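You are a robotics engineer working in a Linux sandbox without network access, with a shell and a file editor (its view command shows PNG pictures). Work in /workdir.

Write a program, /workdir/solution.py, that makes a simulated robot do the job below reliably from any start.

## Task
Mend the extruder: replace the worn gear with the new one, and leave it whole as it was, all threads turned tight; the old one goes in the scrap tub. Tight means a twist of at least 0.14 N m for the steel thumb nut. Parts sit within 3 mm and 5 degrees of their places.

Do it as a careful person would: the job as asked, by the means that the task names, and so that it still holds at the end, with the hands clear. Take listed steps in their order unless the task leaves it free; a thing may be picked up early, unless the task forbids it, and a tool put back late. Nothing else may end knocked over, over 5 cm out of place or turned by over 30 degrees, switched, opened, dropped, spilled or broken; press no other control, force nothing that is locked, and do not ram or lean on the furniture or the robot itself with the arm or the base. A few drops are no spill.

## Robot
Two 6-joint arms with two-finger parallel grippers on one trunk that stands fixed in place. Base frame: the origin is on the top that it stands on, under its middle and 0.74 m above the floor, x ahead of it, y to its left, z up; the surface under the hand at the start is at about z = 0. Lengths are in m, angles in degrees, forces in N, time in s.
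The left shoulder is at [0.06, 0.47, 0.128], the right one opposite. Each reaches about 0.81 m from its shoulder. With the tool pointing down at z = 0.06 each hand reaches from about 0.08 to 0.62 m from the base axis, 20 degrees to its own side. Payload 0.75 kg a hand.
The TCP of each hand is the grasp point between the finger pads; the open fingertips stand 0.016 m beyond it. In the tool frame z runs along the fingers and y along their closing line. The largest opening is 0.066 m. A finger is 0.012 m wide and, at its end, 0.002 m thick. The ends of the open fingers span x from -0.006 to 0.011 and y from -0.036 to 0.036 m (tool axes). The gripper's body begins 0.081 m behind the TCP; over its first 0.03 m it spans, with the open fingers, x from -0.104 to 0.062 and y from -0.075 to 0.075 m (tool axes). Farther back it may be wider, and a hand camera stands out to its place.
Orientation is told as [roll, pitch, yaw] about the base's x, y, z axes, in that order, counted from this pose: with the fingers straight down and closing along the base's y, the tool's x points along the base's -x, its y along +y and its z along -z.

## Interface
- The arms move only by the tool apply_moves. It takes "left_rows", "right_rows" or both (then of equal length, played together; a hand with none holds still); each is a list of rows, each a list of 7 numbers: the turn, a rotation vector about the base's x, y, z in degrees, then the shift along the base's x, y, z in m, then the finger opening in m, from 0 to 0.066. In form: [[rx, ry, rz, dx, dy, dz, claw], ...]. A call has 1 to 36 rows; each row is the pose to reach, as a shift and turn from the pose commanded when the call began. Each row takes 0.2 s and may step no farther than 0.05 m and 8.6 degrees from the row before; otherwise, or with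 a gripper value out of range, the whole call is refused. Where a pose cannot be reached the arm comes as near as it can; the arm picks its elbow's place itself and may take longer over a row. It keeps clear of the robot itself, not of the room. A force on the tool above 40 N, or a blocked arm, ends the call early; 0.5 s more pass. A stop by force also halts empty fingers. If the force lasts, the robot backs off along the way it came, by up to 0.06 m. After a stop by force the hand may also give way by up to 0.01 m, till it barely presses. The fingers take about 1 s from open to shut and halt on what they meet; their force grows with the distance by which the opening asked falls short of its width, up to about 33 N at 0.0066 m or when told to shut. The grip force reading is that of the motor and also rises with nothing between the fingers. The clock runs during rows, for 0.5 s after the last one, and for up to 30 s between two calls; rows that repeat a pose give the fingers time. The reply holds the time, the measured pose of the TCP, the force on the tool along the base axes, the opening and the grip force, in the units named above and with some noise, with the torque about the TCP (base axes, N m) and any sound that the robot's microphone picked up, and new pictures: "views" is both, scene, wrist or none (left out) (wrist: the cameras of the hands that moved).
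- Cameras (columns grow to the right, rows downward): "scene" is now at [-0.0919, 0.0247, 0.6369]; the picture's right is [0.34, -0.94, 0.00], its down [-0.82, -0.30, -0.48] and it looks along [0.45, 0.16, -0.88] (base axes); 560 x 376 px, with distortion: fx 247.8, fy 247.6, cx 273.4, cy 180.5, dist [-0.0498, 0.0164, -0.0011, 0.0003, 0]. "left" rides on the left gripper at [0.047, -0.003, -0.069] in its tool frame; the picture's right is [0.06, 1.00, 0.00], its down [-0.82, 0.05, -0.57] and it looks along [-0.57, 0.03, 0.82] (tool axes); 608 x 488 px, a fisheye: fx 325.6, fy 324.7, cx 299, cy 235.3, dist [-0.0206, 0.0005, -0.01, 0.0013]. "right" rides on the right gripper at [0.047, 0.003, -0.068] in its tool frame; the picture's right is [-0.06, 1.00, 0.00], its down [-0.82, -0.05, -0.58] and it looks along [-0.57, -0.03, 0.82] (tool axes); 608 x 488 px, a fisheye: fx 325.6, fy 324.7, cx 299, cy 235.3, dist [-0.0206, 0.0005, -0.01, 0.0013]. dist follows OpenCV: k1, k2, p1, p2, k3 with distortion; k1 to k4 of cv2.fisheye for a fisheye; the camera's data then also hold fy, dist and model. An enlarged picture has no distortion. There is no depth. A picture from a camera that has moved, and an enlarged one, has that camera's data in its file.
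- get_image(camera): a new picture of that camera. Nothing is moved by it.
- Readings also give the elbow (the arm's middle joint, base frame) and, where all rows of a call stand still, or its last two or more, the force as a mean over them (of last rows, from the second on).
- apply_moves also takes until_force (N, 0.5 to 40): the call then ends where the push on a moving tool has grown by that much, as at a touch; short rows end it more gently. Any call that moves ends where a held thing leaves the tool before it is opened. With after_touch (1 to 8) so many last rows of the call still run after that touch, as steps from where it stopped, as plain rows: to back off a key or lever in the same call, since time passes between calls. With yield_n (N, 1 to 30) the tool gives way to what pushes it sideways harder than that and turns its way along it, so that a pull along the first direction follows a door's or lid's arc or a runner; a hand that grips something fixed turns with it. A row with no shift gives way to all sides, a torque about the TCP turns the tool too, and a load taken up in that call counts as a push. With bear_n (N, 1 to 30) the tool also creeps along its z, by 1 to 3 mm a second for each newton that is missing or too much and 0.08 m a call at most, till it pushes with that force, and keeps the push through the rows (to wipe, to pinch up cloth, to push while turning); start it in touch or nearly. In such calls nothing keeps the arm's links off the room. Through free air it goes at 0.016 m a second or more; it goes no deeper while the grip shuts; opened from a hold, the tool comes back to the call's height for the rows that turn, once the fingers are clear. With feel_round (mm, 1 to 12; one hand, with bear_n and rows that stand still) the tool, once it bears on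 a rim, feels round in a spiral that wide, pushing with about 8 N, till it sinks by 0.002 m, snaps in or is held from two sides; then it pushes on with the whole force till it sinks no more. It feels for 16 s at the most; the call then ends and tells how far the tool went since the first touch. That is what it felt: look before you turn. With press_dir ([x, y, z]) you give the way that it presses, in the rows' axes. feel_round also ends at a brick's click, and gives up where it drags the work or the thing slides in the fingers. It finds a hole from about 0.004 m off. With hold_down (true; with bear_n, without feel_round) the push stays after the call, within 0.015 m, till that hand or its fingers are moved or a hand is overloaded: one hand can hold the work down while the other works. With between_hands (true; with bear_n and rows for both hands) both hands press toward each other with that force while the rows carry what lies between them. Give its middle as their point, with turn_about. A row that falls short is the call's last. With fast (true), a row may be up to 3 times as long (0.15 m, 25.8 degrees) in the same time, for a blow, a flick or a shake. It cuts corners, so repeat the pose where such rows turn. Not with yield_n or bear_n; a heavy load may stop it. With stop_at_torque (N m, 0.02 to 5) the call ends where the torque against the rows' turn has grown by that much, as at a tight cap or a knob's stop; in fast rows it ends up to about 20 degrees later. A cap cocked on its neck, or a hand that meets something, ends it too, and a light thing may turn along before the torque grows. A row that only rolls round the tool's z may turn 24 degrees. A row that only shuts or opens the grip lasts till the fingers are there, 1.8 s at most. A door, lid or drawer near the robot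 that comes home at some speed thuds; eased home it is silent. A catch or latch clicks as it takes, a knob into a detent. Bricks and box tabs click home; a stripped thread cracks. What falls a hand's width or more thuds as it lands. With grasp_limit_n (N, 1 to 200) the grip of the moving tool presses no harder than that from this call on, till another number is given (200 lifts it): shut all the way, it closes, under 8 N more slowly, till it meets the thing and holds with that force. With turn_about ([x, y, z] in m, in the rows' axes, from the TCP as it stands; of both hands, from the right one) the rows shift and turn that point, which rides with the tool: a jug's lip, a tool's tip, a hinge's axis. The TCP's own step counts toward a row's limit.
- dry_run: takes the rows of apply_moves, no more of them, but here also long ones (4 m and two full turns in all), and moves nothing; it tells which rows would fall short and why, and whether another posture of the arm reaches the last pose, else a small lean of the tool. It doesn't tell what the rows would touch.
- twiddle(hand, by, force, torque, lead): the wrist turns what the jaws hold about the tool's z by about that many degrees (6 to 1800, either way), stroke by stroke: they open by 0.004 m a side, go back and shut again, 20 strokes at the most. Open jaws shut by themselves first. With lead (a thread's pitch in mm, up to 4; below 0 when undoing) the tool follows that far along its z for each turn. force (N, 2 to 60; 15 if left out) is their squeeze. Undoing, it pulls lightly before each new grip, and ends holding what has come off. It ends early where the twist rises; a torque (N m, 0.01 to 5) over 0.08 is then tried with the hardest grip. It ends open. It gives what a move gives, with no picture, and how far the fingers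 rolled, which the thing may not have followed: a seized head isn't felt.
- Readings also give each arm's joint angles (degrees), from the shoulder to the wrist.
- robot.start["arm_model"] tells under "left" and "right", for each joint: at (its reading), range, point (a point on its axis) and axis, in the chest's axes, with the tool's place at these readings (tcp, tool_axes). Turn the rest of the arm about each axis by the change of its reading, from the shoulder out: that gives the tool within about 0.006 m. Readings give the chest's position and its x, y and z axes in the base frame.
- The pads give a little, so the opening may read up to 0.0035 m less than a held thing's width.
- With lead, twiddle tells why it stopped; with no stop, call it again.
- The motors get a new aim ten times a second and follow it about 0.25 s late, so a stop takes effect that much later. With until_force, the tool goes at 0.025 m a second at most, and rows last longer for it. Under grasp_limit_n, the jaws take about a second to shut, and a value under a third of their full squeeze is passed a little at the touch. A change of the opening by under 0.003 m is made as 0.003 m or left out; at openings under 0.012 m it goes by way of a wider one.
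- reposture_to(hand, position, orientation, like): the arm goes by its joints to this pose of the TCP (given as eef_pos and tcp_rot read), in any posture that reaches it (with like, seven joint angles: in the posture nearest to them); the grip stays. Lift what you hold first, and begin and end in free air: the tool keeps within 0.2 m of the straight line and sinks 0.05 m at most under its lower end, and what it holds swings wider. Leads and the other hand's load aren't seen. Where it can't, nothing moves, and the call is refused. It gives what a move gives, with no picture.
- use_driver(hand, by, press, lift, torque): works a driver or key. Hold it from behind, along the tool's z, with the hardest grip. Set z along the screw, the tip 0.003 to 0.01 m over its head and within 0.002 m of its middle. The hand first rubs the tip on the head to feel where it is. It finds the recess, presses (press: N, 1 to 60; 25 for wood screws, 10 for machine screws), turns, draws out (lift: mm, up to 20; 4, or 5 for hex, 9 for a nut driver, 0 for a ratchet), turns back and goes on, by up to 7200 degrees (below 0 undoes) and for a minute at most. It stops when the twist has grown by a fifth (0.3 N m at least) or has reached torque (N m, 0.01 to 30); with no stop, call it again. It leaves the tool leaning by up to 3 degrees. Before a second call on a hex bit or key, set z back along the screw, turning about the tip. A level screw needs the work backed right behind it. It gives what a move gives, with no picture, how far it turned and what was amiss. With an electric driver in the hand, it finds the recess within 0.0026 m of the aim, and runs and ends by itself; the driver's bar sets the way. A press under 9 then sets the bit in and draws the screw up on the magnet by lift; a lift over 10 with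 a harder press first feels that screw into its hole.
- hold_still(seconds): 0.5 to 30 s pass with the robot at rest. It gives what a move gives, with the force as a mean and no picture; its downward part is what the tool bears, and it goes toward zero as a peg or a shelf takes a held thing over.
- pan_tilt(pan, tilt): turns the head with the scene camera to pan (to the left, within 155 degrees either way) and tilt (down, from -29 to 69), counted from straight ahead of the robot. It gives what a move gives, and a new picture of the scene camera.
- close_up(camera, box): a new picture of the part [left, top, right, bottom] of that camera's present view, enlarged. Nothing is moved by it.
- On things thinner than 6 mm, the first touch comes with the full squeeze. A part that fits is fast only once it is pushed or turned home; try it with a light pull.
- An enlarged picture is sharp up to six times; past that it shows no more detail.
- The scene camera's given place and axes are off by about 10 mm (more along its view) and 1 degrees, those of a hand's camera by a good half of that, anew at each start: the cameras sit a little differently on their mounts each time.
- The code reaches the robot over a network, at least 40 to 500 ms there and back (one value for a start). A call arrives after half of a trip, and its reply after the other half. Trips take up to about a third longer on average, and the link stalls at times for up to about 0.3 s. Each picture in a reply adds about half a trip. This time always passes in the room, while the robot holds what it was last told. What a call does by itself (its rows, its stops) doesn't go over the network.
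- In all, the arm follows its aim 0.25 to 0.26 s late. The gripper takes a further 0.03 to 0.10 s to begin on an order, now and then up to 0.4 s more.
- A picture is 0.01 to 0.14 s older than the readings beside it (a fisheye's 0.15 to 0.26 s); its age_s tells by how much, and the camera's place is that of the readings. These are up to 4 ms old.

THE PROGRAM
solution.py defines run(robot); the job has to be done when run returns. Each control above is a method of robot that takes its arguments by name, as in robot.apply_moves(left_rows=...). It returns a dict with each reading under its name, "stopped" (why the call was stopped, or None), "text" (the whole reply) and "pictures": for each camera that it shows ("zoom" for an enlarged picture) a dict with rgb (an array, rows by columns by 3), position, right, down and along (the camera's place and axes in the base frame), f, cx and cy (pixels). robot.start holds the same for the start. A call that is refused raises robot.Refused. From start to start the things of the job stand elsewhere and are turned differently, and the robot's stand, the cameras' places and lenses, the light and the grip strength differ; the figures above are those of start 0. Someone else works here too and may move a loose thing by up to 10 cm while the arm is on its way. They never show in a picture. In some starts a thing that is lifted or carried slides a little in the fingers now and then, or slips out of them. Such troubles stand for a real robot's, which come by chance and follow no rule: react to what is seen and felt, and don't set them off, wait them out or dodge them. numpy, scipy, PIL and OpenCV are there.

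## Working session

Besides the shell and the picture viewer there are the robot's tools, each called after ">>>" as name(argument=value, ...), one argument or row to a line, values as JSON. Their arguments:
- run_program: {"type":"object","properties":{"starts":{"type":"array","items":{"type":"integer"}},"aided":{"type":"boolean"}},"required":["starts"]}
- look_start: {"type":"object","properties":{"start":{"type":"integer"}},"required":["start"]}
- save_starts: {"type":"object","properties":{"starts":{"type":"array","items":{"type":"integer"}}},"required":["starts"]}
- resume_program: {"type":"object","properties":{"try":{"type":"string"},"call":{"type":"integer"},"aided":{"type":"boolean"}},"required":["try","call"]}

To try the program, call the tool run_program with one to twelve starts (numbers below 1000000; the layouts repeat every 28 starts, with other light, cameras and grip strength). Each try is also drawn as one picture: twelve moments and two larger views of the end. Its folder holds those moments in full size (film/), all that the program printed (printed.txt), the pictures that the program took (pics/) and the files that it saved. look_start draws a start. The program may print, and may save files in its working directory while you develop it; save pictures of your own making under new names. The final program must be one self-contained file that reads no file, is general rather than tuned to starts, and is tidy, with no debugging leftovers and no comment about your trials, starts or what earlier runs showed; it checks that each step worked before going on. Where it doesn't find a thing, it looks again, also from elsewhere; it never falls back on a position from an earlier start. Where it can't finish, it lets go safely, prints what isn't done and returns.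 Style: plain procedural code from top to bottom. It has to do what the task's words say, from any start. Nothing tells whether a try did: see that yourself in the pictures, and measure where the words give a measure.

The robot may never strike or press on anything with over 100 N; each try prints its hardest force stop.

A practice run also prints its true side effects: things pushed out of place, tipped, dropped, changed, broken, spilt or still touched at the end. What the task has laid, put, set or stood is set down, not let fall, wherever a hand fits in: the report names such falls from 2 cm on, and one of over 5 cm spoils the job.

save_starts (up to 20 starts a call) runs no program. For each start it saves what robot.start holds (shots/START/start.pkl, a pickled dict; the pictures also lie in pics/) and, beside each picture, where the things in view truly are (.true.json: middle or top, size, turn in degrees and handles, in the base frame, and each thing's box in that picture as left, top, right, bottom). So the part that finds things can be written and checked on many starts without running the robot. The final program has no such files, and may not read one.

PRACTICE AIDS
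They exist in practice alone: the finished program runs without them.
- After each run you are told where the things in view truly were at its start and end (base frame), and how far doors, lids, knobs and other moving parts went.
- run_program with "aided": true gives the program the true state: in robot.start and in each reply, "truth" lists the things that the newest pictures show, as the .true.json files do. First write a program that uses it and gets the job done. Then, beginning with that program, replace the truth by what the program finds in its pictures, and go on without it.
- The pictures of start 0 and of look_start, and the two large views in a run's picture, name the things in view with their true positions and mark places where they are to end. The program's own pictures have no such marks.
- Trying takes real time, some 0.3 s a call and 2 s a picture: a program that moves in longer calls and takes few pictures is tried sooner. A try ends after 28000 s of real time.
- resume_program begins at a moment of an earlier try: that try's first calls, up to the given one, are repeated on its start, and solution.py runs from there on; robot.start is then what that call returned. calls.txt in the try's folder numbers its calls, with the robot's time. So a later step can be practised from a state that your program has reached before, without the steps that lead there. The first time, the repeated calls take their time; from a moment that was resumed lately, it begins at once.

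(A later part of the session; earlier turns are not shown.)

```bash
cd /workdir && sed -n 420,960p sol.py
```

```text
# ---------------------------------------------------------------------------- moving an arm

def measured(hand):
    """The tool's pose as the motors tell it."""
    turn = Rotation.from_euler('xyz', NOW[hand + '_tcp_rot'], degrees=True).as_rotvec()
    return pose(np.degrees(turn), 1000 * np.array(NOW[hand + '_eef_pos'])) @ pose((0, 180, 0))


def other_than(hand):
    return 'left' if hand == 'right' else 'right'


def facing(hand):
    """The yaw at which the hand's camera looks along the extruder, from its own side."""
    return 90 if hand == 'right' else -90


def opening(hand):
    return 1000 * NOW[hand + '_width']


def heading(hand, T):
    """The direction from the shoulder to the wrist when the tool is at T."""
    x, y, _ = carry(T, (0, 0, -WRIST)) - SHOULDER[hand]
    return np.degrees(np.arctan2(y, x))


def roll_of(hand, T):
    return wrap(yaw_of(T) - heading(hand, T))


def reading_error(hand, T):
    """The step from the measured to the true pose near T. Its turn swings round with the arm."""
    error = ARM[hand]['error']
    return np.r_[carry(at(0, 0, 0, heading(hand, T)), error[:3]), error[3:]]


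def tool(hand):
    """The tool's true pose."""
    return nudge(measured(hand), reading_error(hand, measured(hand)))


def command_for(hand, T):
    return nudge(T, -reading_error(hand, T))


def stance(point, yaw, lean=0.):
    """The tool pose with its pads at the point, the fingers leaning away from the camera's side."""
    return at(*point, yaw) @ pose((0, 180 - lean, 0)) @ at(*-PAD)


def between(hand, A, B, mm=25., degrees=8.):
    """Poses from A to B, turning the way round that keeps the wrist within its range."""
    yaw = roll_of(hand, B) - roll_of(hand, A) + wrap(heading(hand, B) - heading(hand, A))
    turn = np.array([0, 0, yaw, 0, 0, 0])
    rest = gap(nudge(A, turn), B)
    count = int(max(norm(rest[3:]) / mm, (abs(yaw) + norm(rest[:3])) / degrees)) + 1
    return [nudge(nudge(A, turn * s), rest * s) for s in np.arange(1, count + 1) / count]


def rows_for(hand, commands):
    arm = ARM[hand]
    return [(np.r_[gap(arm['aim'], T), arm['width']] / [1, 1, 1, 1000, 1000, 1000, 1000]).tolist()
            for T in commands]


def send(robot, hand, commands, width=None, torque=None):
    """Run through these commanded poses. A stop is an error, but for a turn that is to go up to
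    a torque: that tells whether the torque was met or the fingers slipped off."""
    arm = ARM[hand]
    arm['width'] = arm['width'] if width is None else width
    arm['parked'] = False
    options = {} if torque is None else {'stop_at_torque': torque}
    for k in range(0, len(commands), 36):
        batch = commands[k:k + 36]
        NOW.update(robot.apply_moves(**{hand + '_rows': rows_for(hand, batch)}, **options))
        trouble, rest = NOW['stopped'], gap(measured(hand), batch[-1])
        if 'out of reach' in NOW['text'] and (norm(rest[:3]) > 4 or norm(rest[3:] / (1, 1, 2.5)) > 10):
            trouble = trouble or 'the arm fell short'
        arm['aim'] = measured(hand) if trouble else batch[-1]
        if trouble and torque and ('torque' in trouble or 'left the tool' in trouble):
            return True
        if trouble:
            raise RuntimeError(trouble)
    return False


def follow(robot, hand, commands, mm=25.):
    """Go in straight lines from one commanded pose to the next, and come to rest."""
    path = [ARM[hand]['aim']]
    for T in commands:
        path += between(hand, path[-1], T, mm)
    send(robot, hand, path[1:] + path[-1:])


def fingers(robot, hand, width):
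    send(robot, hand, [ARM[hand]['aim']], width)


def rise(robot, hand, height, mm=12.):
    """Go straight up until the tool truly is at this height."""
    for _ in range(3):
        if tool(hand)[2, 3] > height:
            return
        goal = command_for(hand, tool(hand))[2, 3] + height - tool(hand)[2, 3]
        follow(robot, hand, [raised(ARM[hand]['aim'], max(goal + 20 - ARM[hand]['aim'][2, 3], 8))], mm)


def reset_aim(robot, hand):
    """Rows are relative. Name the present pose outright, so that the commanded pose is known exactly."""
    aim = ARM[hand]['aim']
    angles = Rotation.from_matrix((aim @ pose((0, 180, 0)))[:3, :3]).as_euler('xyz', degrees=True)
    try:
        NOW.update(robot.reposture_to(hand=hand, position=(aim[:3, 3] / 1000).tolist(),
                                      orientation=angles.tolist(), like=NOW[hand + '_joint angles']))
    except robot.Refused:
        return
    if NOW['stopped']:
        ARM[hand]['aim'] = measured(hand)
        raise RuntimeError(NOW['stopped'])


def in_lane(hand, T):
    """The pose moved to the line over the extruder, along which the hand may turn freely.
    It keeps its yaw, unless that would take the wrist to the end of its range."""
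    moved = pose(turn_of(T), (ROOM['extruder'][0, 3], np.clip(T[1, 3], -290, 290), TRAVEL))
    swing = wrap(heading(hand, moved) - heading(hand, T))
    return nudge(moved, np.array([0, 0, swing * (abs(roll_of(hand, T) - swing) > 160), 0, 0, 0]))


def along_lane(hand, here, there):
    """Commanded poses in the lane. Wide turns are made on the hand's own side, away from the mast."""
    lane = [in_lane(hand, here), in_lane(hand, there)]
    if norm(gap(here, there)[:3]) > 25:
        side = np.sign(SHOULDER[hand][1])
        y = side * max(min(side * end[1, 3] for end in lane), 190)
        lane[1:1] = [at(0, y - end[1, 3], 0) @ end for end in lane]
    return lane


def route(hand, T):
    """Commanded poses that lead to the true pose T: up, along the lane and down."""
    here, there = ARM[hand]['aim'], command_for(hand, T)
    if apart(here, there) < 25 and norm(gap(here, there)[:3]) < 15:
        return [raised(there, max(here[2, 3] - there[2, 3], 0)), there]
    up, down = (raised(end, max(TRAVEL - end[2, 3], 0)) for end in (here, there))
    return [up] + along_lane(hand, here, there) + [down, there]


def park(robot, hand):
    """Take the hand up and aside, clear of the other arm and of the scene camera's view."""
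    arm = ARM[hand]
    if arm['parked']:
        return
    side = np.sign(SHOULDER[hand][1])
    rest = at(140, 300 * side, 345, -90 * side) @ pose((0, 180, 0))
    if 'extruder' in ROOM:
        rise(robot, hand, TRAVEL - 20)
        way = along_lane(hand, arm['aim'], rest)[:-1] + [raised(in_lane(hand, rest), 90)]
    else:
        back = at(-40, 0, 0) @ arm['aim']
        high = raised(back, max(350 - back[2, 3], 0))
        way = [back, high, pose(turn_of(rest), high[:3, 3])]
        if back[1, 3] * side > 400:
            way += [pose(turn_of(rest), (235, y * side, 350)) for y in (530, 410) if y < back[1, 3] * side]
    follow(robot, hand, way + [rest])
    reset_aim(robot, hand)
    arm['parked'] = True


def travel(robot, hand, T):
    park(robot, other_than(hand))
    if len(route(hand, T)) > 2:
        rise(robot, hand, TRAVEL - 20)
    follow(robot, hand, route(hand, T))
    ARM[hand]['arrival'] = ARM[hand]['aim']


def approach(robot, hand, T, tolerance, point=np.eye(4), tries=6):
    """Bring a point of the tool to where it would be with the tool at T.

    The joints' friction leaves the tool off its command by an amount that depends on how it came.
    So it comes the same way each time, and the command is corrected by what was left."""
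    arm = ARM[hand]
    outward = at(0, 0, 0, heading(hand, T))
    command = nudge(command_for(hand, T), np.r_[0, 0, 0, carry(outward, (.2, -1.2, 2.5))])
    for attempt in range(tries):
        way = [nudge(command, np.r_[0, 0, 3 * side, carry(outward, (-4 * s, 6 * side, 30 * s))])
               for s in (1, 1, .8, .6, .44, .3, .2, .12, .06, 0) for side in [ramp(s, .3, 1)]]
        clear = raised(arm['aim'], max(way[0][2, 3] - arm['aim'][2, 3], 0))
        send(robot, hand, between(hand, arm['aim'], clear) + between(hand, clear, way[0]) + way[1:])
        miss = gap(tool(hand) @ point, T @ point)
        log('  approach', miss.round(2))  #D
        if norm(miss[3:5]) < tolerance and abs(miss[2]) < max(tolerance, .4) and -4 < miss[5] < 2:
            return True
        command = nudge(command, miss * [0, 0, 1, 1, 1, 1] * (1 if attempt == 0 else .7))
    return False


def lower(robot, hand, z, point=np.eye(4), stride=3., beyond=0., push=7.):
    """Let a point of the tool down to height z, and in short steps so far beyond.
    Tells whether it met something: the force grew by push, or the tool stopped following."""
    arm = ARM[hand]
    heights, forces, asked = [(tool(hand) @ point)[2, 3]], [], []
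    while heights[-1] > z - beyond + .5:
        asked.append(np.clip(.8 * (heights[-1] - z), min(stride, 1.5), stride))
        send(robot, hand, [raised(arm['aim'], -asked[-1] * s) for s in (.5, 1)])
        heights.append((tool(hand) @ point)[2, 3])
        forces.append(NOW[hand + '_ft_force'][2])
        log('  lower', (tool(hand) @ point)[:3, 3].round(1), gap(measured(hand), arm['aim'])[3:].round(1), NOW[hand + '_ft_force'])  #D
        back = np.searchsorted(np.cumsum(asked[::-1]), 5) + 1
        stalled = back <= len(asked) and heights[-1 - back] - heights[-1] < .25 * sum(asked[-back:])
        if stalled or forces[-1] > max(np.median(forces[:3]), 3) + push:
            return True
    return False


# ---------------------------------------------------------------------------- choosing how to hold the hand

def obstacles(ignored):
    """Boxes (pose, half sizes) that the gripper has to keep clear of."""
    boxes = [(ROOM['extruder'] @ at(0, 0, 33), (32, 66, 33)), (ROOM['extruder'] @ at(0, 0, 56), (12, 64, 56)),
             (at(WALL + 500, 0, 0), (500, 2000, 2000)), (at(0, 0, -500), (2000, 2000, 505))]
    if 'leaflet' in ROOM:
        boxes.append(ROOM['leaflet'])
    if 'tub' in ROOM and ignored != 'tub':
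        boxes.append((raised(ROOM['tub'], -15), (45, 60, 15)))
    return boxes + [(T @ at(0, 0, SHAPE[part]['half'][2]), SHAPE[part]['half'])
                    for part, T in PLACE.items() if part != ignored and part not in MOUNTED]


def clearance(T, boxes):
    """The least distance of the gripper from the boxes; below 0 where it is in one."""
    least = np.inf
    for box, half in boxes:
        beyond = abs(carry(inv(box) @ T, GRIPPER)) - half
        least = min(least, (norm(np.maximum(beyond, 0), axis=1) + np.minimum(beyond.max(1), 0)).min())
    return least


def within_reach(hand, T, spare=0.):
    """Whether the hand can get to T and straight up from there, with so much of the arm's length to spare."""
    command = command_for(hand, T)
    wrist = carry(raised(command, max(TRAVEL - command[2, 3], 0)), (0, 0, -WRIST)) - SHOULDER[hand]
    return norm(wrist) < ARM_LENGTH - spare and norm(wrist[:2]) > 110 and abs(roll_of(hand, T)) < 166


def passable(robot, hand, commands, exempt=0):
    """Asks the robot whether the arm can go from one of these commanded poses to the next.
    It may be at full stretch in so many rows at the beginning."""
    path = [ARM[hand]['aim']]
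    for command in commands:
        path += between(hand, path[-1], command, 150, 40)
    rows = np.array(rows_for(hand, path[1:]))
    for before, row in zip(rows, rows[1:]):
        if norm(row[:3] - before[:3]) > 180:
            row[:3] *= 1 - 360 / norm(row[:3])
    text = robot.dry_run(**{hand + '_rows': rows.tolist()})['text']
    if 'short' in text and exempt: log('  dry', text[:200])  #D
    short = [int(number) for number in re.findall(r'\d+', text.split('(')[0])]
    return 'short' not in text or 'stretched' in text and max(short, default=99) <= exempt


def tour(hand, T, spare):
    """Commanded poses so far to each side of T."""
    return [at(*shift) @ command_for(hand, T) for shift in ring(spare, -3)[::12]]


def choose(robot, options, ignored=None):
    """Of the options (drawback, hand, tool pose), the hand and pose with most room that can be reached.
    Poses like those that led to a mishap come later."""
    boxes = obstacles(ignored)
    ranked = []
    for drawback, hand, T in options:
        if within_reach(hand, T):
            above = raised(T, max(TRAVEL - 20 - T[2, 3], 0))
            way = between(hand, raised(in_lane(hand, T), -20), above, 40) + between(hand, above, T, 60)
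            room = min(clearance(step, boxes) for step in way)
            drawback += 6 * sum(norm(gap(T, failed)) < 18 for failed in ROOM['mishaps'])
            if room > -10:
                ranked.append((drawback + .02 * abs(roll_of(hand, T)) - min(room, 15), hand, T))
    ranked.sort(key=lambda option: option[0])
    for spare, count in ((8, 200), (2, 600)):
        for _, hand, T in ranked[:count]:
            park(robot, other_than(hand))
            if passable(robot, hand, route(hand, raised(T, 40)) + tour(hand, T, spare), 3):
                log('choose', hand, brief(T), 'roll', round(roll_of(hand, T)), 'cost', round(_, 1), spare)  #D
                ROOM['choice'] = T
                return hand, T
    raise LookupError('no hand gets there')


def leans_for(hand, point):
    """The leans of the fingers with which the hand works at the point with ease."""
    x, y, _ = point - SHOULDER[hand]
    poses = [(lean, stance(point, np.degrees(np.arctan2(y, x)), lean)) for lean in LEANS if abs(lean) <= 30]
    return [lean for lean, T in poses if within_reach(hand, T, 20)]


# ---------------------------------------------------------------------------- looking

def camera_pose(shot):
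    axes = Rotation.from_matrix(np.array([shot['right'], shot['down'], shot['along']]).T)
    return pose(np.degrees(axes.as_rotvec()), 1000 * np.array(shot['position']))


def close_up(robot, camera, box):
    shot = robot.close_up(camera=camera, box=[int(edge) for edge in box])['pictures']['zoom']
    return {'rgb': shot['rgb'].astype('f4'), 'hidden': np.zeros(shot['rgb'].shape[:2], 'u1'),
            'f': shot['f'], 'cx': shot['cx'], 'cy': shot['cy'], 'eye': camera_pose(shot)}


def scene_picture(robot, area, z=0.):
    """An enlarged picture of this area from the scene camera."""
    where = project(ROOM['head'], lattice(area[:2], area[2:], (0, z)))
    size = ROOM['head']['size']
    pic = close_up(robot, 'scene', np.r_[np.maximum(where.min(0), 0), np.minimum(where.max(0), size)])
    pic['eye'] = ROOM['scene error'] @ pic['eye']
    keep('scene', pic)  #D
    return pic


def both_fingers(hand, points):
    return [(points + [0, opening(hand) / 2, 0]) * [1, side, 1] for side in (-1, 1)]


def hand_picture(robot, hand):
    """A picture from the hand's camera, with the fingers masked. The first one also tells, from the
    fingers' edges, how the camera sits on its mount."""
    arm = ARM[hand]
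    pic = close_up(robot, hand, HAND_VIEW)
    if not arm['mount known']:
        pic['eye'] = arm['mount']
        model = [('finger', points, False) for points in both_fingers(hand, FINGER_TIP)]
        span = np.arange(-24, 25, 1.5)
        T = best_shift(pic, model, np.eye(4), lattice(span, span, range(-24, 25, 4)) @ arm['mount'][:3, :3].T)
        T, count, _ = fit(pic, model, T, (.7, 10), (12, 8, 5, 3, 3), 5)
        log('mount', hand, count, round(_, 2), gap(np.eye(4), T).round(2))  #D
        if count > 100:
            arm['mount'], arm['mount known'] = inv(T) @ arm['mount'], True
    pic['eye'] = tool(hand) @ arm['mount']
    for body in FINGER:
        for points in both_fingers(hand, body):
            hide(pic['hidden'], project(pic, carry(tool(hand), points)))
    keep(hand, pic)  #D
    return pic


def take_bearings(pic, hand):
    """Learn from the extruder in the picture where the hand truly is."""
    arm, model = ARM[hand], extruder_model()
    span = range(-8, 9, 2) if arm['sighted'] else range(-40, 41, 2)
    T = best_shift(pic, model, ROOM['extruder'], lattice(span, span, (0,)))
    T = fit(pic, model, T, (5, 10), (20, 14, 10), 6)[0]
    T, count, share = fit(pic, model, T, (5, 10), (10, 6, 3, 3), 5)
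    true = ROOM['extruder'] @ inv(T) @ tool(hand)
    log('bearings', hand, count, round(share, 2), 'change', gap(tool(hand), true).round(2))  #D
    keep('bearings', pic, model, T)  #D
    if count < 110 or share < .5:
        arm['sighted'] = False
        raise RuntimeError('the %s hand does not see the extruder well' % hand)
    error = gap(measured(hand), true)
    arm['error'] = np.r_[carry(at(0, 0, 0, -heading(hand, true)), error[:3]), error[3:]]
    arm['sighted'] = True
    pic['eye'] = tool(hand) @ arm['mount']


def get_acquainted(robot, hand):
    """Before a hand works, it looks at the extruder."""
    arm = ARM[hand]
    if arm['sighted'] and arm['mount known']:
        return
    side = np.sign(SHOULDER[hand][1])
    for x, y in ((0, 40), (-20, 60), (15, 20), (0, 90)):
        point = carry(ROOM['extruder'], (x, y * side, 150))
        travel(robot, hand, stance(point, -90 * side, leans_for(hand, point)[0]))
        if not arm['holds']:
            fingers(robot, hand, 30)
        try:
            take_bearings(hand_picture(robot, hand), hand)
        except RuntimeError:
            continue
        if arm['mount known']:
            return
    raise RuntimeError('the %s hand cannot find the extruder' % hand)


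def look_at(robot, hand, part):
    """Find the part with the hand's camera, near where it is thought to be."""
    pic, guess = hand_picture(robot, hand), PLACE[part]
    if part in MOUNTED:
        take_bearings(pic, hand)
        heights = range(-6, 7, 2) if SHAPE[part] is NUT else (0, 3)
        T = confirm(pic, part, [raised(guess, z) for z in heights], (.5, 2))
    else:
        slack = (3, 5) if part == 'bridge' else (1, 5)
        T = confirm(pic, part, [guess], slack)
        if T is None or apart(T, guess) > 3:
            T = confirm(pic, part, [guess] + guesses_near(pic, part, guess, guess[2, 3]), slack)
    log('look', part, brief(T), truth(part))  #D
    if T is None:
        del PLACE[part]
        raise RuntimeError('the %s is not where it was' % part)
    keep('part', pic, SHAPE[part]['model'], T)  #D
    PLACE[part] = T
    return T


def look_in_hand(robot, hand):
    """Measure how the part lies in the fingers, where it may have slid. Tells whether it was seen."""
    arm = ARM[hand]
    pic, part = hand_picture(robot, hand), arm['holds']
    guess = tool(hand) @ arm['grip']
    T = confirm(pic, part, [guess], (3, 3))
    if T is None or norm(gap(guess, T)[3:]) > 1.5:
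        slides = [at(*shift) for shift in lattice((-6, -3, 0, 3, 6), (0,), (-3, 0, 3, 6))]
        slides += [at(*PAD) @ pose((0, angle, 0)) @ at(*-PAD) for angle in (-36, -24, -12, 12, 24, 36)]
        T = confirm(pic, part, [tool(hand) @ slide @ arm['grip'] for slide in slides], (6, 4))
    log('in hand', part, None if T is None else gap(guess, T).round(2), brief(T), truth(part))  #D
    if T is None:
        return False
    keep('held', pic, SHAPE[part]['model'], T)  #D
    arm['grip'] = inv(tool(hand)) @ T
    return True


def find_extruder(robot):
    """Find the extruder with the scene camera, and correct that camera's pose by it."""
    for pan in (0, 12, -12):
        shot = robot.pan_tilt(pan=pan, tilt=68)['pictures']['scene']
        ROOM['head'] = {'eye': camera_pose(shot), 'size': shot['rgb'].shape[1::-1],
                        'f': shot['f'], 'cx': shot['cx'], 'cy': shot['cy']}
        ROOM['scene error'] = np.eye(4)
        wide = scene_picture(robot, (-50, 250, -280, 280), 100)
        for bridge in sorted(patches([wide], 'orange', BENCH, 90, 1200), key=lambda T: T[0, 3]):
            pic = scene_picture(robot, around(bridge, 90), 100)
            span = range(-20, 21, 2)
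            T = best_shift(pic, extruder_model(), raised(bridge, -90), lattice(span, span, (0,)))
            T, count, share = fit(pic, extruder_model(), T, (1, 12), (14, 10, 6, 3, 3))
            log('extruder', brief(T), count, round(share, 2))  #D
            keep('extruder', pic, extruder_model(), T)  #D
            if count > 120 and share > .55:
                ROOM['extruder'] = at(T[0, 3], T[1, 3], 0, yaw_of(T))
                ROOM['scene error'] = ROOM['extruder'] @ inv(T)
                return
    raise RuntimeError('the extruder was not found')


def find_leaflet(points, wood):
    """The leaflet stands behind the extruder and leans back. Its foot is where the bare bench ends."""
    x, y = points[:, 0, 0], points[0, :, 1]
    covered = ~wood & (cv2.blur(wood.astype('f4'), (1, 30), anchor=(0, 0)) < .2)
    covered[x < ROOM['extruder'][0, 3] + 52] = False
    foot = np.where(covered.any(0), x[covered.argmax(0)], np.inf)
    lines = [(start, slope) for start in np.arange(140, 250, 2.) for slope in np.arange(-.3, .3, .01)]
    start, slope = max(lines, key=lambda line: (abs(foot - line[0] - line[1] * y) < 3).sum())
    on_it = y[abs(foot - start - slope * y) < 4]
    ROOM.pop('leaflet', None)
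    if len(on_it) > 60:
        middle = max(y, key=lambda c: (abs(on_it - c) < 210).sum() - .1 * abs(on_it.mean() - c))
        front = at(start + slope * middle, middle, 0, -np.degrees(np.arctan(slope)))
        ROOM['leaflet'] = (front @ pose((0, 15, 0)) @ at(40, 0, 147), (40, 212, 147))
        log('leaflet', brief(front @ at(77, 0, 0)), len(on_it), truth('leaflet'))  #D


def survey(robot):
    """With the hands out of the way, find the tub, the leaflet and the free bench. Gives the pictures."""
    for hand in ARM:
        park(robot, hand)
    pics = [scene_picture(robot, BENCH[:2] + span) for span in ((BENCH[2], 10), (-10, BENCH[3]))]
    for tub in patches(pics, 'red', BENCH, 30, 4000)[:1]:
        ROOM['tub'] = tub
        log('tub', brief(tub), truth('scrap tub'))  #D
    points = plane(BENCH, 0, 2.)
    image = top_view(pics, points)[0]
    wood = cv2.medianBlur((likeness('wood', image) > .5).astype('u1'), 3) > 0
    find_leaflet(points, wood)
    ROOM['bench'] = (points, wood)
    keep_map(image, wood)  #D
    return pics


def view_pin(robot, part):
    """Hold the right hand over the part's pin, with the fingers open."""
    get_acquainted(robot, 'right')
    travel(robot, 'right', stance(grip_point(part, seat_of(part, SEAT[part][2] + 21)), 90))
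    fingers(robot, 'right', SHAPE[part]['width'] + 10)


def seek_on_pin(robot, part):
    view_pin(robot, part)
    pic, (_, rest, tip) = hand_picture(robot, 'right'), SEAT[part]
    T = confirm(pic, part, [seat_of(part, z) for z in np.arange(rest - 6, tip, 3)], (2, 2))
    if T is None and SHAPE[part] is NUT:
        cocked = [seat_of(part, tip - 4) @ pose(turn) for turn in ring(30, 0)[::3]]
        T = confirm(pic, part, cocked, (8, 3))
    return T if T is not None and apart(T, seat_of(part)) < 5 else None


def seek_from_head(robot, part):
    for guess in guesses_for(survey(robot), part, BENCH, 0, .8):
        pic = scene_picture(robot, around(guess, 80 if part == 'bridge' else 45), 30)
        T = confirm(pic, part, [guess], (3, 3) if part == 'bridge' else (1, 3))
        if T is not None and -15 < T[2, 3] < 22:
            ray = T[:3, 3] - pic['eye'][:3, 3]
            return at(*-ray * T[2, 3] / ray[2]) @ T
    return None


def seek_from_hands(robot, part):
    for hand in ARM:
        get_acquainted(robot, hand)
        side = np.sign(SHOULDER[hand][1])
        for y, x, _ in lattice((40, 120, 200, 280), (90, 0), (0,)):
            view = stance((x, y * side, TRAVEL - 12), facing(hand))
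            if passable(robot, hand, route(hand, view)):
                travel(robot, hand, view)
                pic = hand_picture(robot, hand)
                T = confirm(pic, part, guesses_near(pic, part, view, 0), (3, 5))
                if T is not None and -8 < T[2, 3] < 12:
                    return T
    return None


def search(robot, part):
    """Find a part whose place is not known: on its pin if it was there last, else on the bench."""
    for seek in [seek_on_pin] * (part in MOUNTED) + [seek_from_head, seek_from_hands]:
        T = seek(robot, part)
        log('search', seek.__name__, part, brief(T), truth(part))  #D
        if T is not None:
            PLACE[part] = T
            if seek is not seek_on_pin:
                MOUNTED.discard(part)
            return
    raise RuntimeError('the %s was not found' % part)


# ---------------------------------------------------------------------------- handling parts
```

```bash
cd /workdir && sed -n 960,1490p sol.py
```

```text
def grip_point(part, T, lean=0.):
    return carry(T, (0, 0, SHAPE[part]['grip'] + .08 * abs(lean)))


def holds_for(hand, part, any_way):
    """The ways to hold the part: drawback, the tool's yaw, and how far behind the part's middle it grips."""
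    if part != 'bridge':
        return [(0, yaw, 0) for yaw in ([facing(hand)] if part in MOUNTED else range(0, 360, 10))]
    return [(turn / 20 + back / 2, yaw_of(PLACE[part]) + facing(hand) + turn, back)
            for turn in (0, 180) for back in (0, 20, 40) if any_way or turn + back == 0]


def plan_grip(robot, part, goal=None):
    """The hand and tool pose to pick the part up with, such that the hand can take it on to the goal.
    The plan is made anew if that hand had yet to learn where it truly is."""
    options = []
    for hand in ARM:
        for lean in LEANS if goal is None else leans_for(hand, grip_point(part, goal)):
            for drawback, yaw, back in holds_for(hand, part, goal is None and part not in MOUNTED):
                point = carry(at(*grip_point(part, PLACE[part], lean), yaw), (-back, 0, 0))
                T = stance(point, yaw, lean)
                slant, skew = abs(PLACE[part][:3, 2] @ T[:3, :2])
                drawback += 17 * slant + 100 * max(skew - .1, 0) + 2 * (hand == 'left')
                options.append((drawback, hand, T))
    hand, grip = choose(robot, options, part)
    if ARM[hand]['sighted'] and ARM[hand]['mount known']:
        return hand, grip
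    get_acquainted(robot, hand)
    return plan_grip(robot, part, goal)


def footprint(part, T, margin=0.):
    """The cells of the bench's map that the part covers."""
    return (abs(carry(inv(T), ROOM['bench'][0])[..., :2]) - margin < SHAPE[part]['half'][:2]).all(2)


def pick_up(robot, hand, part, grip):
    arm, planned, shape = ARM[hand], PLACE[part], SHAPE[part]
    travel(robot, hand, raised(grip, 45))
    fingers(robot, hand, shape['width'] + 12)
    offset = inv(at(*planned[:3, 3], yaw_of(planned) * (part == 'bridge'))) @ grip
    for tries in (1, 4):
        T = look_at(robot, hand, part)
        axis = 1 if part == 'bridge' else 2
        if apart(T, planned) > 20 or norm((T - planned)[:3, axis]) > .18 or SHAPE[part] is not shape:
            raise RuntimeError('the %s has been moved' % part)
        grip = at(*T[:3, 3], yaw_of(T) * (part == 'bridge')) @ offset
        approach(robot, hand, raised(grip, 12), 1.2, tries=tries)
    if lower(robot, hand, grip[2, 3] + .5, stride=5) and tool(hand)[2, 3] > grip[2, 3] + 3:
        raise RuntimeError('the fingers met something on the way to the %s' % part)
    fingers(robot, hand, 0)
    log('gripped', part, opening(hand), gap(grip, tool(hand)).round(1), NOW[hand + '_gripper_force'])  #D
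    if not -3.5 < opening(hand) - shape['width'] < 1.5:
        raise RuntimeError('the fingers missed the %s' % part)
    arm['holds'] = part
    arm['grip'] = arm['first grip'] = inv(tool(hand)) @ PLACE.pop(part)
    if part in MOUNTED:
        MOUNTED.remove(part)
        rise(robot, hand, tool(hand)[2, 3] + SEAT[part][2] - T[2, 3] + 5, 5)
    else:
        if 'bench' in ROOM:
            ROOM['bench'][1][footprint(part, T, 10)] = True
        rise(robot, hand, tool(hand)[2, 3] + 20, 8)
        outward = (T[:3, 3] - SHOULDER[hand]) * (1, 1, 0)
        overhang = SHOULDER_RADIUS + max(shape['half']) - norm(outward)
        if overhang > 0:
            follow(robot, hand, [at(*outward * overhang / norm(outward)) @ arm['aim']], 10)


def upright(hand, target, yaw, which='grip'):
    """The tool pose, at about this yaw, at which the held part stands upright at the target."""
    grip = ARM[hand][which]
    if ARM[hand]['holds'] == 'bridge':
        return target @ inv(grip)
    start = stance((0, 0, 0), yaw)
    axis = (start @ grip)[:3, 2]
    across = np.cross(axis, (0, 0, 1))
    T = pose(across / (norm(across) + 1e-9) * np.degrees(np.arccos(min(axis[2], 1.)))) @ start
    return at(*(target[:3, 3] - (T @ grip)[:3, 3])) @ T


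def may_lean(robot, hand, T, ignored=None):
    """Whether the hand has room to lean over to T, to make up for a part that has turned in the fingers."""
    if norm(gap(tool(hand), T)[:3]) < 6:
        return True
    return (within_reach(hand, T) and clearance(T, obstacles(ignored)) > 0
            and passable(robot, hand, tour(hand, T, 4)))


def height_over(robot, hand, z):
    """How far the held part is above this height. Where it seems high, it may only have slid."""
    if (tool(hand) @ ARM[hand]['grip'])[2, 3] > z + 2.5:
        look_in_hand(robot, hand)
    return (tool(hand) @ ARM[hand]['grip'])[2, 3] - z


def let_go(robot, hand):
    """Open the fingers and draw them up off the part."""
    arm = ARM[hand]
    part = arm['holds']
    send(robot, hand, [raised(arm['aim'], 4)])
    T = tool(hand) @ arm['grip']
    PLACE[part], arm['holds'] = at(*T[:3, 3], yaw_of(T)), None
    fingers(robot, hand, SHAPE[part]['width'] + 12)
    rise(robot, hand, tool(hand)[2, 3] + 25, 8)


def free_spots(part, near, reserved=()):
    """Poses on the bench with room for the part and the fingers, with their drawbacks, best first."""
    points, wood = ROOM['bench']
    free = wood.copy()
    for other, T in [item for item in PLACE.items() if item[0] not in MOUNTED] + list(reserved):
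        free &= ~footprint(other, T)
    free &= (points[..., 0] > -70) & (points[..., 0] < 200)
    room = 2 * cv2.distanceTransform(free.astype('u1'), cv2.DIST_L2, 5)
    if part == 'bridge':
        room = cv2.erode(room, np.ones((1, 51)))
    else:
        room = room - SHAPE[part]['half'][0] + 9
    drawback = .1 * norm(points[..., :2] - near, axis=2) - np.minimum(room, 29)
    for post in ((0, 0), (0, -470)):
        drawback += .25 * np.maximum(195 - norm(points[..., :2] - post, axis=2), 0)
    cells = np.argwhere((room > 22)[::5, ::5]) * 5
    return sorted(((drawback[i, j], at(*points[i, j])) for i, j in cells), key=lambda spot: spot[0])


def put_down(robot, hand, targets, ignored=None):
    """Set the held part down at the best of the targets (drawback, pose). If it has turned in the
    fingers and the hand cannot hold it level, it levels itself as it comes to rest."""
    arm = ARM[hand]
    part = arm['holds']
    yaws = (0,) if part == 'bridge' else range(0, 360, 30)
    holds = [upright(hand, np.eye(4), yaw, 'first grip') for yaw in yaws]
    options = [(drawback, hand, target @ T) for drawback, target in targets for T in holds]
    _, T = choose(robot, [option for option in options if within_reach(hand, option[2], 10)][:400], ignored)
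    target = T @ arm['first grip']
    travel(robot, hand, raised(T, 60))
    look_in_hand(robot, hand)
    level = upright(hand, target, yaw_of(T))
    if may_lean(robot, hand, level, ignored):
        T = level
    else: log('  no lean', brief(level))  #D
    follow(robot, hand, [command_for(hand, raised(T, 35))])
    lower(robot, hand, target[2, 3] + 1, arm['grip'], 6, 12)
    height = height_over(robot, hand, target[2, 3])
    log('put', part, round(height, 1), truth(part))  #D
    if height > (15 if ignored else 9):
        ROOM.pop('bench')
        raise RuntimeError('something is in the way of the %s' % part)
    let_go(robot, hand)
    look_at(robot, hand, part)


def lay_aside(robot, hand):
    """Set what the hand holds on the bench, where it is easy to take on from.
    The nuts leave the best places to the parts that come after them."""
    part = ARM[hand]['holds']
    if 'bench' not in ROOM:
        survey(robot)
    reserved = []
    for other in ('bridge', 'bearing') if SHAPE[part] is NUT else ():
        reserved += [(other, T) for _, T in free_spots(other, HANDY, reserved)[:1]]
    near = (ROOM['extruder'] + ROOM['tub'])[:2, 3] / 2 if part == 'worn gear' and 'tub' in ROOM else HANDY
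    put_down(robot, hand, free_spots(part, near, reserved))


def move_aside(robot, part):
    hand, grip = plan_grip(robot, part)
    pick_up(robot, hand, part, grip)
    lay_aside(robot, hand)


def plan_transfer(robot, part, goal):
    """A grip that takes the part to the goal. Where there is none, the part is moved elsewhere first."""
    try:
        return plan_grip(robot, part, goal)
    except LookupError:
        move_aside(robot, part)
        return plan_grip(robot, part, goal)


def turn_over(robot, part):
    """Grip an overturned gear from one side and swing the hand over to the other side, so that the
    gear stands on edge. Then draw it back until it tips onto its drive wheel."""
    yaws, centre = range(0, 360, 15), grip_point(part, PLACE[part])
    hand, grip = choose(robot, [(0, hand, stance(centre, yaw, -45)) for hand in ARM for yaw in yaws], part)
    get_acquainted(robot, hand)
    pick_up(robot, hand, part, grip)
    _, T = choose(robot, [(drawback, hand, spot @ at(0, 0, 24, yaw) @ stance((20, 0, 0), 0, 55))
                          for drawback, spot in free_spots(part, HANDY)[:40] for yaw in yaws])
    travel(robot, hand, raised(T, 40))
    lower(robot, hand, 24, at(*PAD), 4, 12)
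    log('on edge', brief(tool(hand) @ at(*PAD)), truth(part))  #D
    follow(robot, hand, [at(*carry(at(0, 0, 0, yaw_of(T)), (-15, 0, 0))) @ ARM[hand]['aim']], 4)
    log('drawn', brief(tool(hand) @ at(*PAD)), truth(part))  #D
    let_go(robot, hand)
    del PLACE[part]
    search(robot, part)


def set_right(robot, part):
    """Stand a fallen gear level and the right way up."""
    for _ in range(5):
        if tilt_of(PLACE[part]) > 15:
            move_aside(robot, part)
        elif SHAPE[part] is GEAR:
            return
        else:
            try:
                turn_over(robot, part)
            except LookupError:
                move_aside(robot, part)
    raise RuntimeError('the %s does not stand upright' % part)


def in_tub(part):
    return (abs(carry(inv(ROOM['tub']), PLACE[part][:3, 3])[:2]) < (22, 37)).all()


def scrap(robot, part):
    survey(robot)
    if 'tub' not in ROOM:
        raise RuntimeError('the scrap tub was not found')
    if not in_tub(part):
        floor = raised(ROOM['tub'], -26)
        hand, grip = plan_transfer(robot, part, floor)
        pick_up(robot, hand, part, grip)
        put_down(robot, hand, [(abs(y) / 3, floor @ at(0, y, 0)) for y in (0, -15, 15)], 'tub')
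        survey(robot)
    if not in_tub(part):
        raise RuntimeError('the %s is not in the tub' % part)


def recheck(robot, part):
    """See that the scrapped part still lies in the tub, and put it back there if not."""
    search(robot, part)
    scrap(robot, part)


def sight_pin(robot, hand, part, lean):
    """A held part hides its pin. So the empty hand first takes its bearings from where it will be."""
    T = stance(grip_point(part, seat_of(part, SEAT[part][2] + 12)), facing(hand), lean)
    travel(robot, hand, raised(T, 20))
    fingers(robot, hand, 40)
    approach(robot, hand, T, 1, tries=1)
    take_bearings(hand_picture(robot, hand), hand)


def mount(robot, part):
    """Thread the part onto its pin and let it down to its seat."""
    _, rest, tip = SEAT[part]
    if PARTS[part] is GEAR:
        set_right(robot, part)
    hand, grip = plan_transfer(robot, part, seat_of(part))
    sight_pin(robot, hand, part, np.copysign(tilt_of(grip), -grip[2, 0]))
    pick_up(robot, hand, part, grip)
    arm, yaw = ARM[hand], facing(hand)
    travel(robot, hand, upright(hand, seat_of(part, tip + 30), yaw))
    for attempt in range(8):
        approach(robot, hand, upright(hand, seat_of(part, tip + 15), yaw), 1, tries=1)
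        seen = look_in_hand(robot, hand)
        aside = carry(at(0, 0, 0, 137.5 * attempt), (.7 * (attempt > 1), 0, 0))
        target = upright(hand, at(*aside) @ seat_of(part, tip + 3), yaw)
        if not seen or not may_lean(robot, hand, target):
            raise RuntimeError('the %s does not lie well in the fingers' % part)
        approach(robot, hand, target, .5, arm['grip'], 8)
        threaded = not lower(robot, hand, tip - 4, arm['grip'], 1.5, push=14)
        log('thread', part, attempt, threaded, truth(part))  #D
        if threaded:
            break
    else:
        raise RuntimeError('the %s does not go onto its pin' % part)
    for turn in (4, -8, 6, 0):
        lower(robot, hand, rest + 1, arm['grip'], 4, 2, 10)
        height = height_over(robot, hand, rest)
        log('seat', part, round(height, 1), truth(part))  #D
        if height < 2.5 or not turn:
            break
        follow(robot, hand, [nudge(arm['aim'], np.array([0, 0, turn * (part != 'bridge'), 0, 0, 5]))])
    if height > 2.5:
        raise RuntimeError('the %s does not go down' % part)
    let_go(robot, hand)
    MOUNTED.add(part)
    miss = gap(seat_of(part), look_at(robot, hand, part))
    if norm(miss[3:5]) > 2.5 or abs(miss[5]) > 2:
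        raise RuntimeError('the %s does not sit right' % part)


# ---------------------------------------------------------------------------- turning the nuts

def nut_height(robot, nut):
    """Look at the nut on its stud. Gives the height of its underside."""
    view_pin(robot, nut)
    return look_at(robot, 'right', nut)[2, 3]


def straddle(robot, nut, offset):
    """Put the open fingers round the nut, its axis so far from the tool's."""
    T = stance(grip_point(nut, seat_of(nut, PLACE[nut][2, 3])), 90) @ at(PAD[0] - offset, 0, 0)
    approach(robot, 'right', raised(T, 12), 1., tries=4)
    if lower(robot, 'right', T[2, 3] + 1, stride=5):
        raise RuntimeError('the fingers met something on the way to the %s' % nut)


def twist(robot, nut, degrees):
    """One slow stroke with the nut in the middle of the pads. Gives the greatest twist that was read."""
    straddle(robot, nut, PAD[0])
    fingers(robot, 'right', 0)
    axis = ARM['right']['aim'] @ at(PAD[0], 0, 0)
    stroke = [axis @ at(0, 0, -2 * s, -degrees * s) @ at(-PAD[0], 0, 0) for s in np.linspace(0, 1, 15)]
    torque = 0.
    for stretch in (stroke[:9], stroke[9:11], stroke[11:13], stroke[13:]):
        send(robot, 'right', stretch)
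        torque = max(torque, abs(NOW['right_moment'][2]))
    log('twist', nut, degrees, torque, gap(measured('right'), ARM['right']['aim'])[2].round(1), opening('right'), truth(nut))  #D
    leave_nut(robot)
    return torque


def leave_nut(robot):
    fingers(robot, 'right', 28)
    rise(robot, 'right', tool('right')[2, 3] + 15)
    reset_aim(robot, 'right')


def stroke_range(robot, nut):
    """The widest range of the wrist's roll over the nut, either side of 0, that is clear of the
    leaflet and of the robot itself."""
    centre = stance(grip_point(nut, seat_of(nut, NUT_DOWN)), 90) @ at(PAD[0], 0, 0)
    boxes = [ROOM['leaflet']] if 'leaflet' in ROOM else []
    ends = []
    for way in (-1, 1):
        angle = 30
        for wider in range(45, 151, 15):
            T = centre @ at(0, 0, 0, -way * wider)
            if clearance(T, boxes) < 10 or not passable(robot, 'right', tour('right', T, 8)):
                break
            angle = wider
        ends.append(way * angle)
    log('range', ends)  #D
    return ends


def rolled(hub, start, end):
    return [hub @ at(0, 0, 0, -angle) for angle in np.linspace(start, end, int(abs(end - start) / 22) + 2)]


def spin(robot, nut, turns, torque):
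    """Turn the nut stroke by stroke, counterclockwise for turns above 0, or until the torque is met."""
    arm = ARM['right']
    way = int(np.sign(turns))
    start, end = stroke_range(robot, nut)[::way]
    height, left = PLACE[nut][2, 3], 360 * abs(turns)
    straddle(robot, nut, 0)
    hub = at(-.4, 1.5, 4) @ arm['aim']
    while left > 20:
        send(robot, 'right', [arm['aim']] + rolled(hub, wrap(yaw_of(arm['aim']) - yaw_of(hub)), start), 28)
        miss = carry(seat_of(nut, height), (0, 0, NUT['grip'] + PAD[2])) - tool('right')[:3, 3]
        if norm(miss[:2]) > 5 or tool('right')[2, 3] < NUT_DOWN + 16.5:
            raise RuntimeError('the fingers have drifted off the %s' % nut)
        hub = at(*np.clip(.5 * miss, -2, 2)) @ hub
        stroke = min(abs(end - start), left)
        ended = send(robot, 'right', rolled(hub, start, start + way * stroke), 0, torque)
        log('  stroke', -miss.round(1), (tool('right')[:3, 3] - seat_of(nut)[:3, 3])[:2].round(1), opening('right'), ended, truth(nut))  #D
        height = np.clip(height + PITCH * way * stroke / 360, NUT_DOWN, NUT_LOOSE)
        left = 0 if ended or opening('right') < 13 else left - stroke
    PLACE[nut] = seat_of(nut, height)
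    leave_nut(robot)


def unscrew(robot, nut):
    """Turn the nut until it has left the thread and only rests on the stud."""
    height = nut_height(robot, nut)
    for _ in range(4):
        if height < NUT_DOWN + 2:
            twist(robot, nut, min(stroke_range(robot, nut)[1], 70))
            height = NUT_DOWN
        spin(robot, nut, max((NUT_LOOSE - height) / PITCH, .4) + .4, .3)
        height = nut_height(robot, nut)
        if height > NUT_LOOSE - 1:
            return
    raise RuntimeError('the %s does not come loose' % nut)


def screw_on(robot, nut):
    """Put the nut on its stud and run it down to the bridge."""
    if nut not in MOUNTED:
        mount(robot, nut)
    for _ in range(4):
        height = nut_height(robot, nut)
        if height < NUT_DOWN + 1.7:
            return
        spin(robot, nut, -(height - NUT_DOWN) / PITCH - 1.5, .12)
    raise RuntimeError('the %s does not run down' % nut)


def tighten(robot, nut):
    """Twist the nut until the fingers slip on it, again and again. The reading is rough, so the
    nut counts as tight only when many strokes have reached the full twist."""
    twists = TWISTS.setdefault(nut, [])
    nut_height(robot, nut)
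    widest = max(stroke_range(robot, nut)[0], -90)
    while len(twists) < 48:
        twists.append(twist(robot, nut, widest * (6 + len(twists) % 4) / 9))
        firm = [torque for torque in twists if torque >= TIGHT]
        if len(firm) >= 12:
            print('The %s is tight: %d of %d strokes reached %.2f to %.2f N m.'
                  % (nut, len(firm), len(twists), min(firm), max(firm)))
            return
    raise RuntimeError('the %s does not get tight' % nut)


# ---------------------------------------------------------------------------- the job

def look_over(robot, _):
    """Find the extruder, with its parts in their places, and the new gear."""
    for hand in ARM:
        park(robot, hand)
    MOUNTED.update(set(SHAPE) - {'new gear'})
    find_extruder(robot)
    for part in MOUNTED:
        PLACE[part] = seat_of(part, NUT_DOWN if SHAPE[part] is NUT else None)
    search(robot, 'new gear')


def take_off(robot, part):
    if part in MOUNTED:
        if SHAPE[part] is NUT:
            unscrew(robot, part)
        move_aside(robot, part)


def recover(robot):
    """After a mishap: note what has left the fingers, lift the hands, and set down what they still hold."""
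    for hand, arm in ARM.items():
        if arm['parked']:
            continue
        fingers(robot, hand, arm['width'])
        part = arm['holds']
        if part and opening(hand) < SHAPE[part]['width'] - 4:
            arm['holds'] = None
            if apart(tool(hand), seat_of(part)) < 20:
                MOUNTED.add(part)
        if not arm['holds']:
            fingers(robot, hand, max(opening(hand), 30))
        here = arm['aim']
        height = max(TRAVEL - here[2, 3], 20)
        sideways = [at(*shift) @ here for shift in ring(30, 0)[::6]]
        for start in [here, pose(turn_of(arm['arrival']), here[:3, 3])] + sideways:
            way = [raised(start, z) for z in (min(height, 40), height)]
            if passable(robot, hand, way):
                follow(robot, hand, way, 8)
                break
        reset_aim(robot, hand)
    for hand, arm in ARM.items():
        if arm['holds']:
            lay_aside(robot, hand)


def withdraw(robot, _):
    recover(robot)
    for hand in ARM:
        park(robot, hand)


def release(robot, _):
    """The last resort for a part that found no free place: let it down until it rests, and let go."""
    for hand, arm in ARM.items():
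        if arm['holds']:
            aside = stance((ROOM['extruder'][0, 3], .6 * SHOULDER[hand][1], TRAVEL - 12), facing(hand))
            if passable(robot, hand, route(hand, aside)):
                travel(robot, hand, aside)
            lower(robot, hand, 0, arm['grip'], 6, 12)
            let_go(robot, hand)
    for hand in ARM:
        park(robot, hand)


def persist(robot, action, thing):
    """Do one step of the job, and begin it anew after a mishap. Tells whether it was done."""
    stage(robot, action, thing)  #D
    for attempt in range(8):
        try:
            if attempt:
                recover(robot)
            if thing in SHAPE and thing not in PLACE:
                search(robot, thing)
            action(robot, thing)
            return True
        except (RuntimeError, LookupError, robot.Refused) as trouble:
            log('TROUBLE', action.__name__, thing, repr(trouble), truth(thing))  #D
            reason = str(trouble)
            if 'choice' in ROOM:
                ROOM['mishaps'].append(ROOM.pop('choice'))
    print('Gave up: %s.' % reason)
    return False


STEPS = [(look_over, 'bench'),
         (take_off, 'right nut'), (take_off, 'left nut'), (take_off, 'bridge'), (take_off, 'bearing'),
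         (scrap, 'worn gear'), (mount, 'new gear'), (mount, 'bearing'), (mount, 'bridge'),
         (screw_on, 'right nut'), (screw_on, 'left nut'), (tighten, 'right nut'), (tighten, 'left nut'),
         (recheck, 'worn gear')]


def run(robot):
    for store in (NOW, ARM, ROOM, PLACE, MOUNTED, TWISTS):
        store.clear()
    SHAPE.update(PARTS)
    NOW.update(robot.start)
    ROOM['mishaps'] = []
    for hand in SHOULDER:
        ARM[hand] = {'aim': measured(hand), 'arrival': measured(hand), 'width': min(opening(hand), 66.),
                     'mount': inv(measured(hand)) @ camera_pose(robot.start['pictures'][hand]),
                     'error': np.zeros(6),
                     'mount known': False, 'sighted': False, 'parked': False, 'holds': None}
    undone = []
    for action, thing in STEPS:
        blocked = any(failed is not tighten for failed, _ in undone)
        if blocked or not persist(robot, action, thing):
            undone.append((action, thing))
    if not persist(robot, withdraw, 'hands'):
        persist(robot, release, 'hands')
    for action, thing in undone:
        print('Not done: %s the %s.' % (action.__name__.replace('_', ' '), thing))
    if not undone:
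        print('The gear is replaced.')
```

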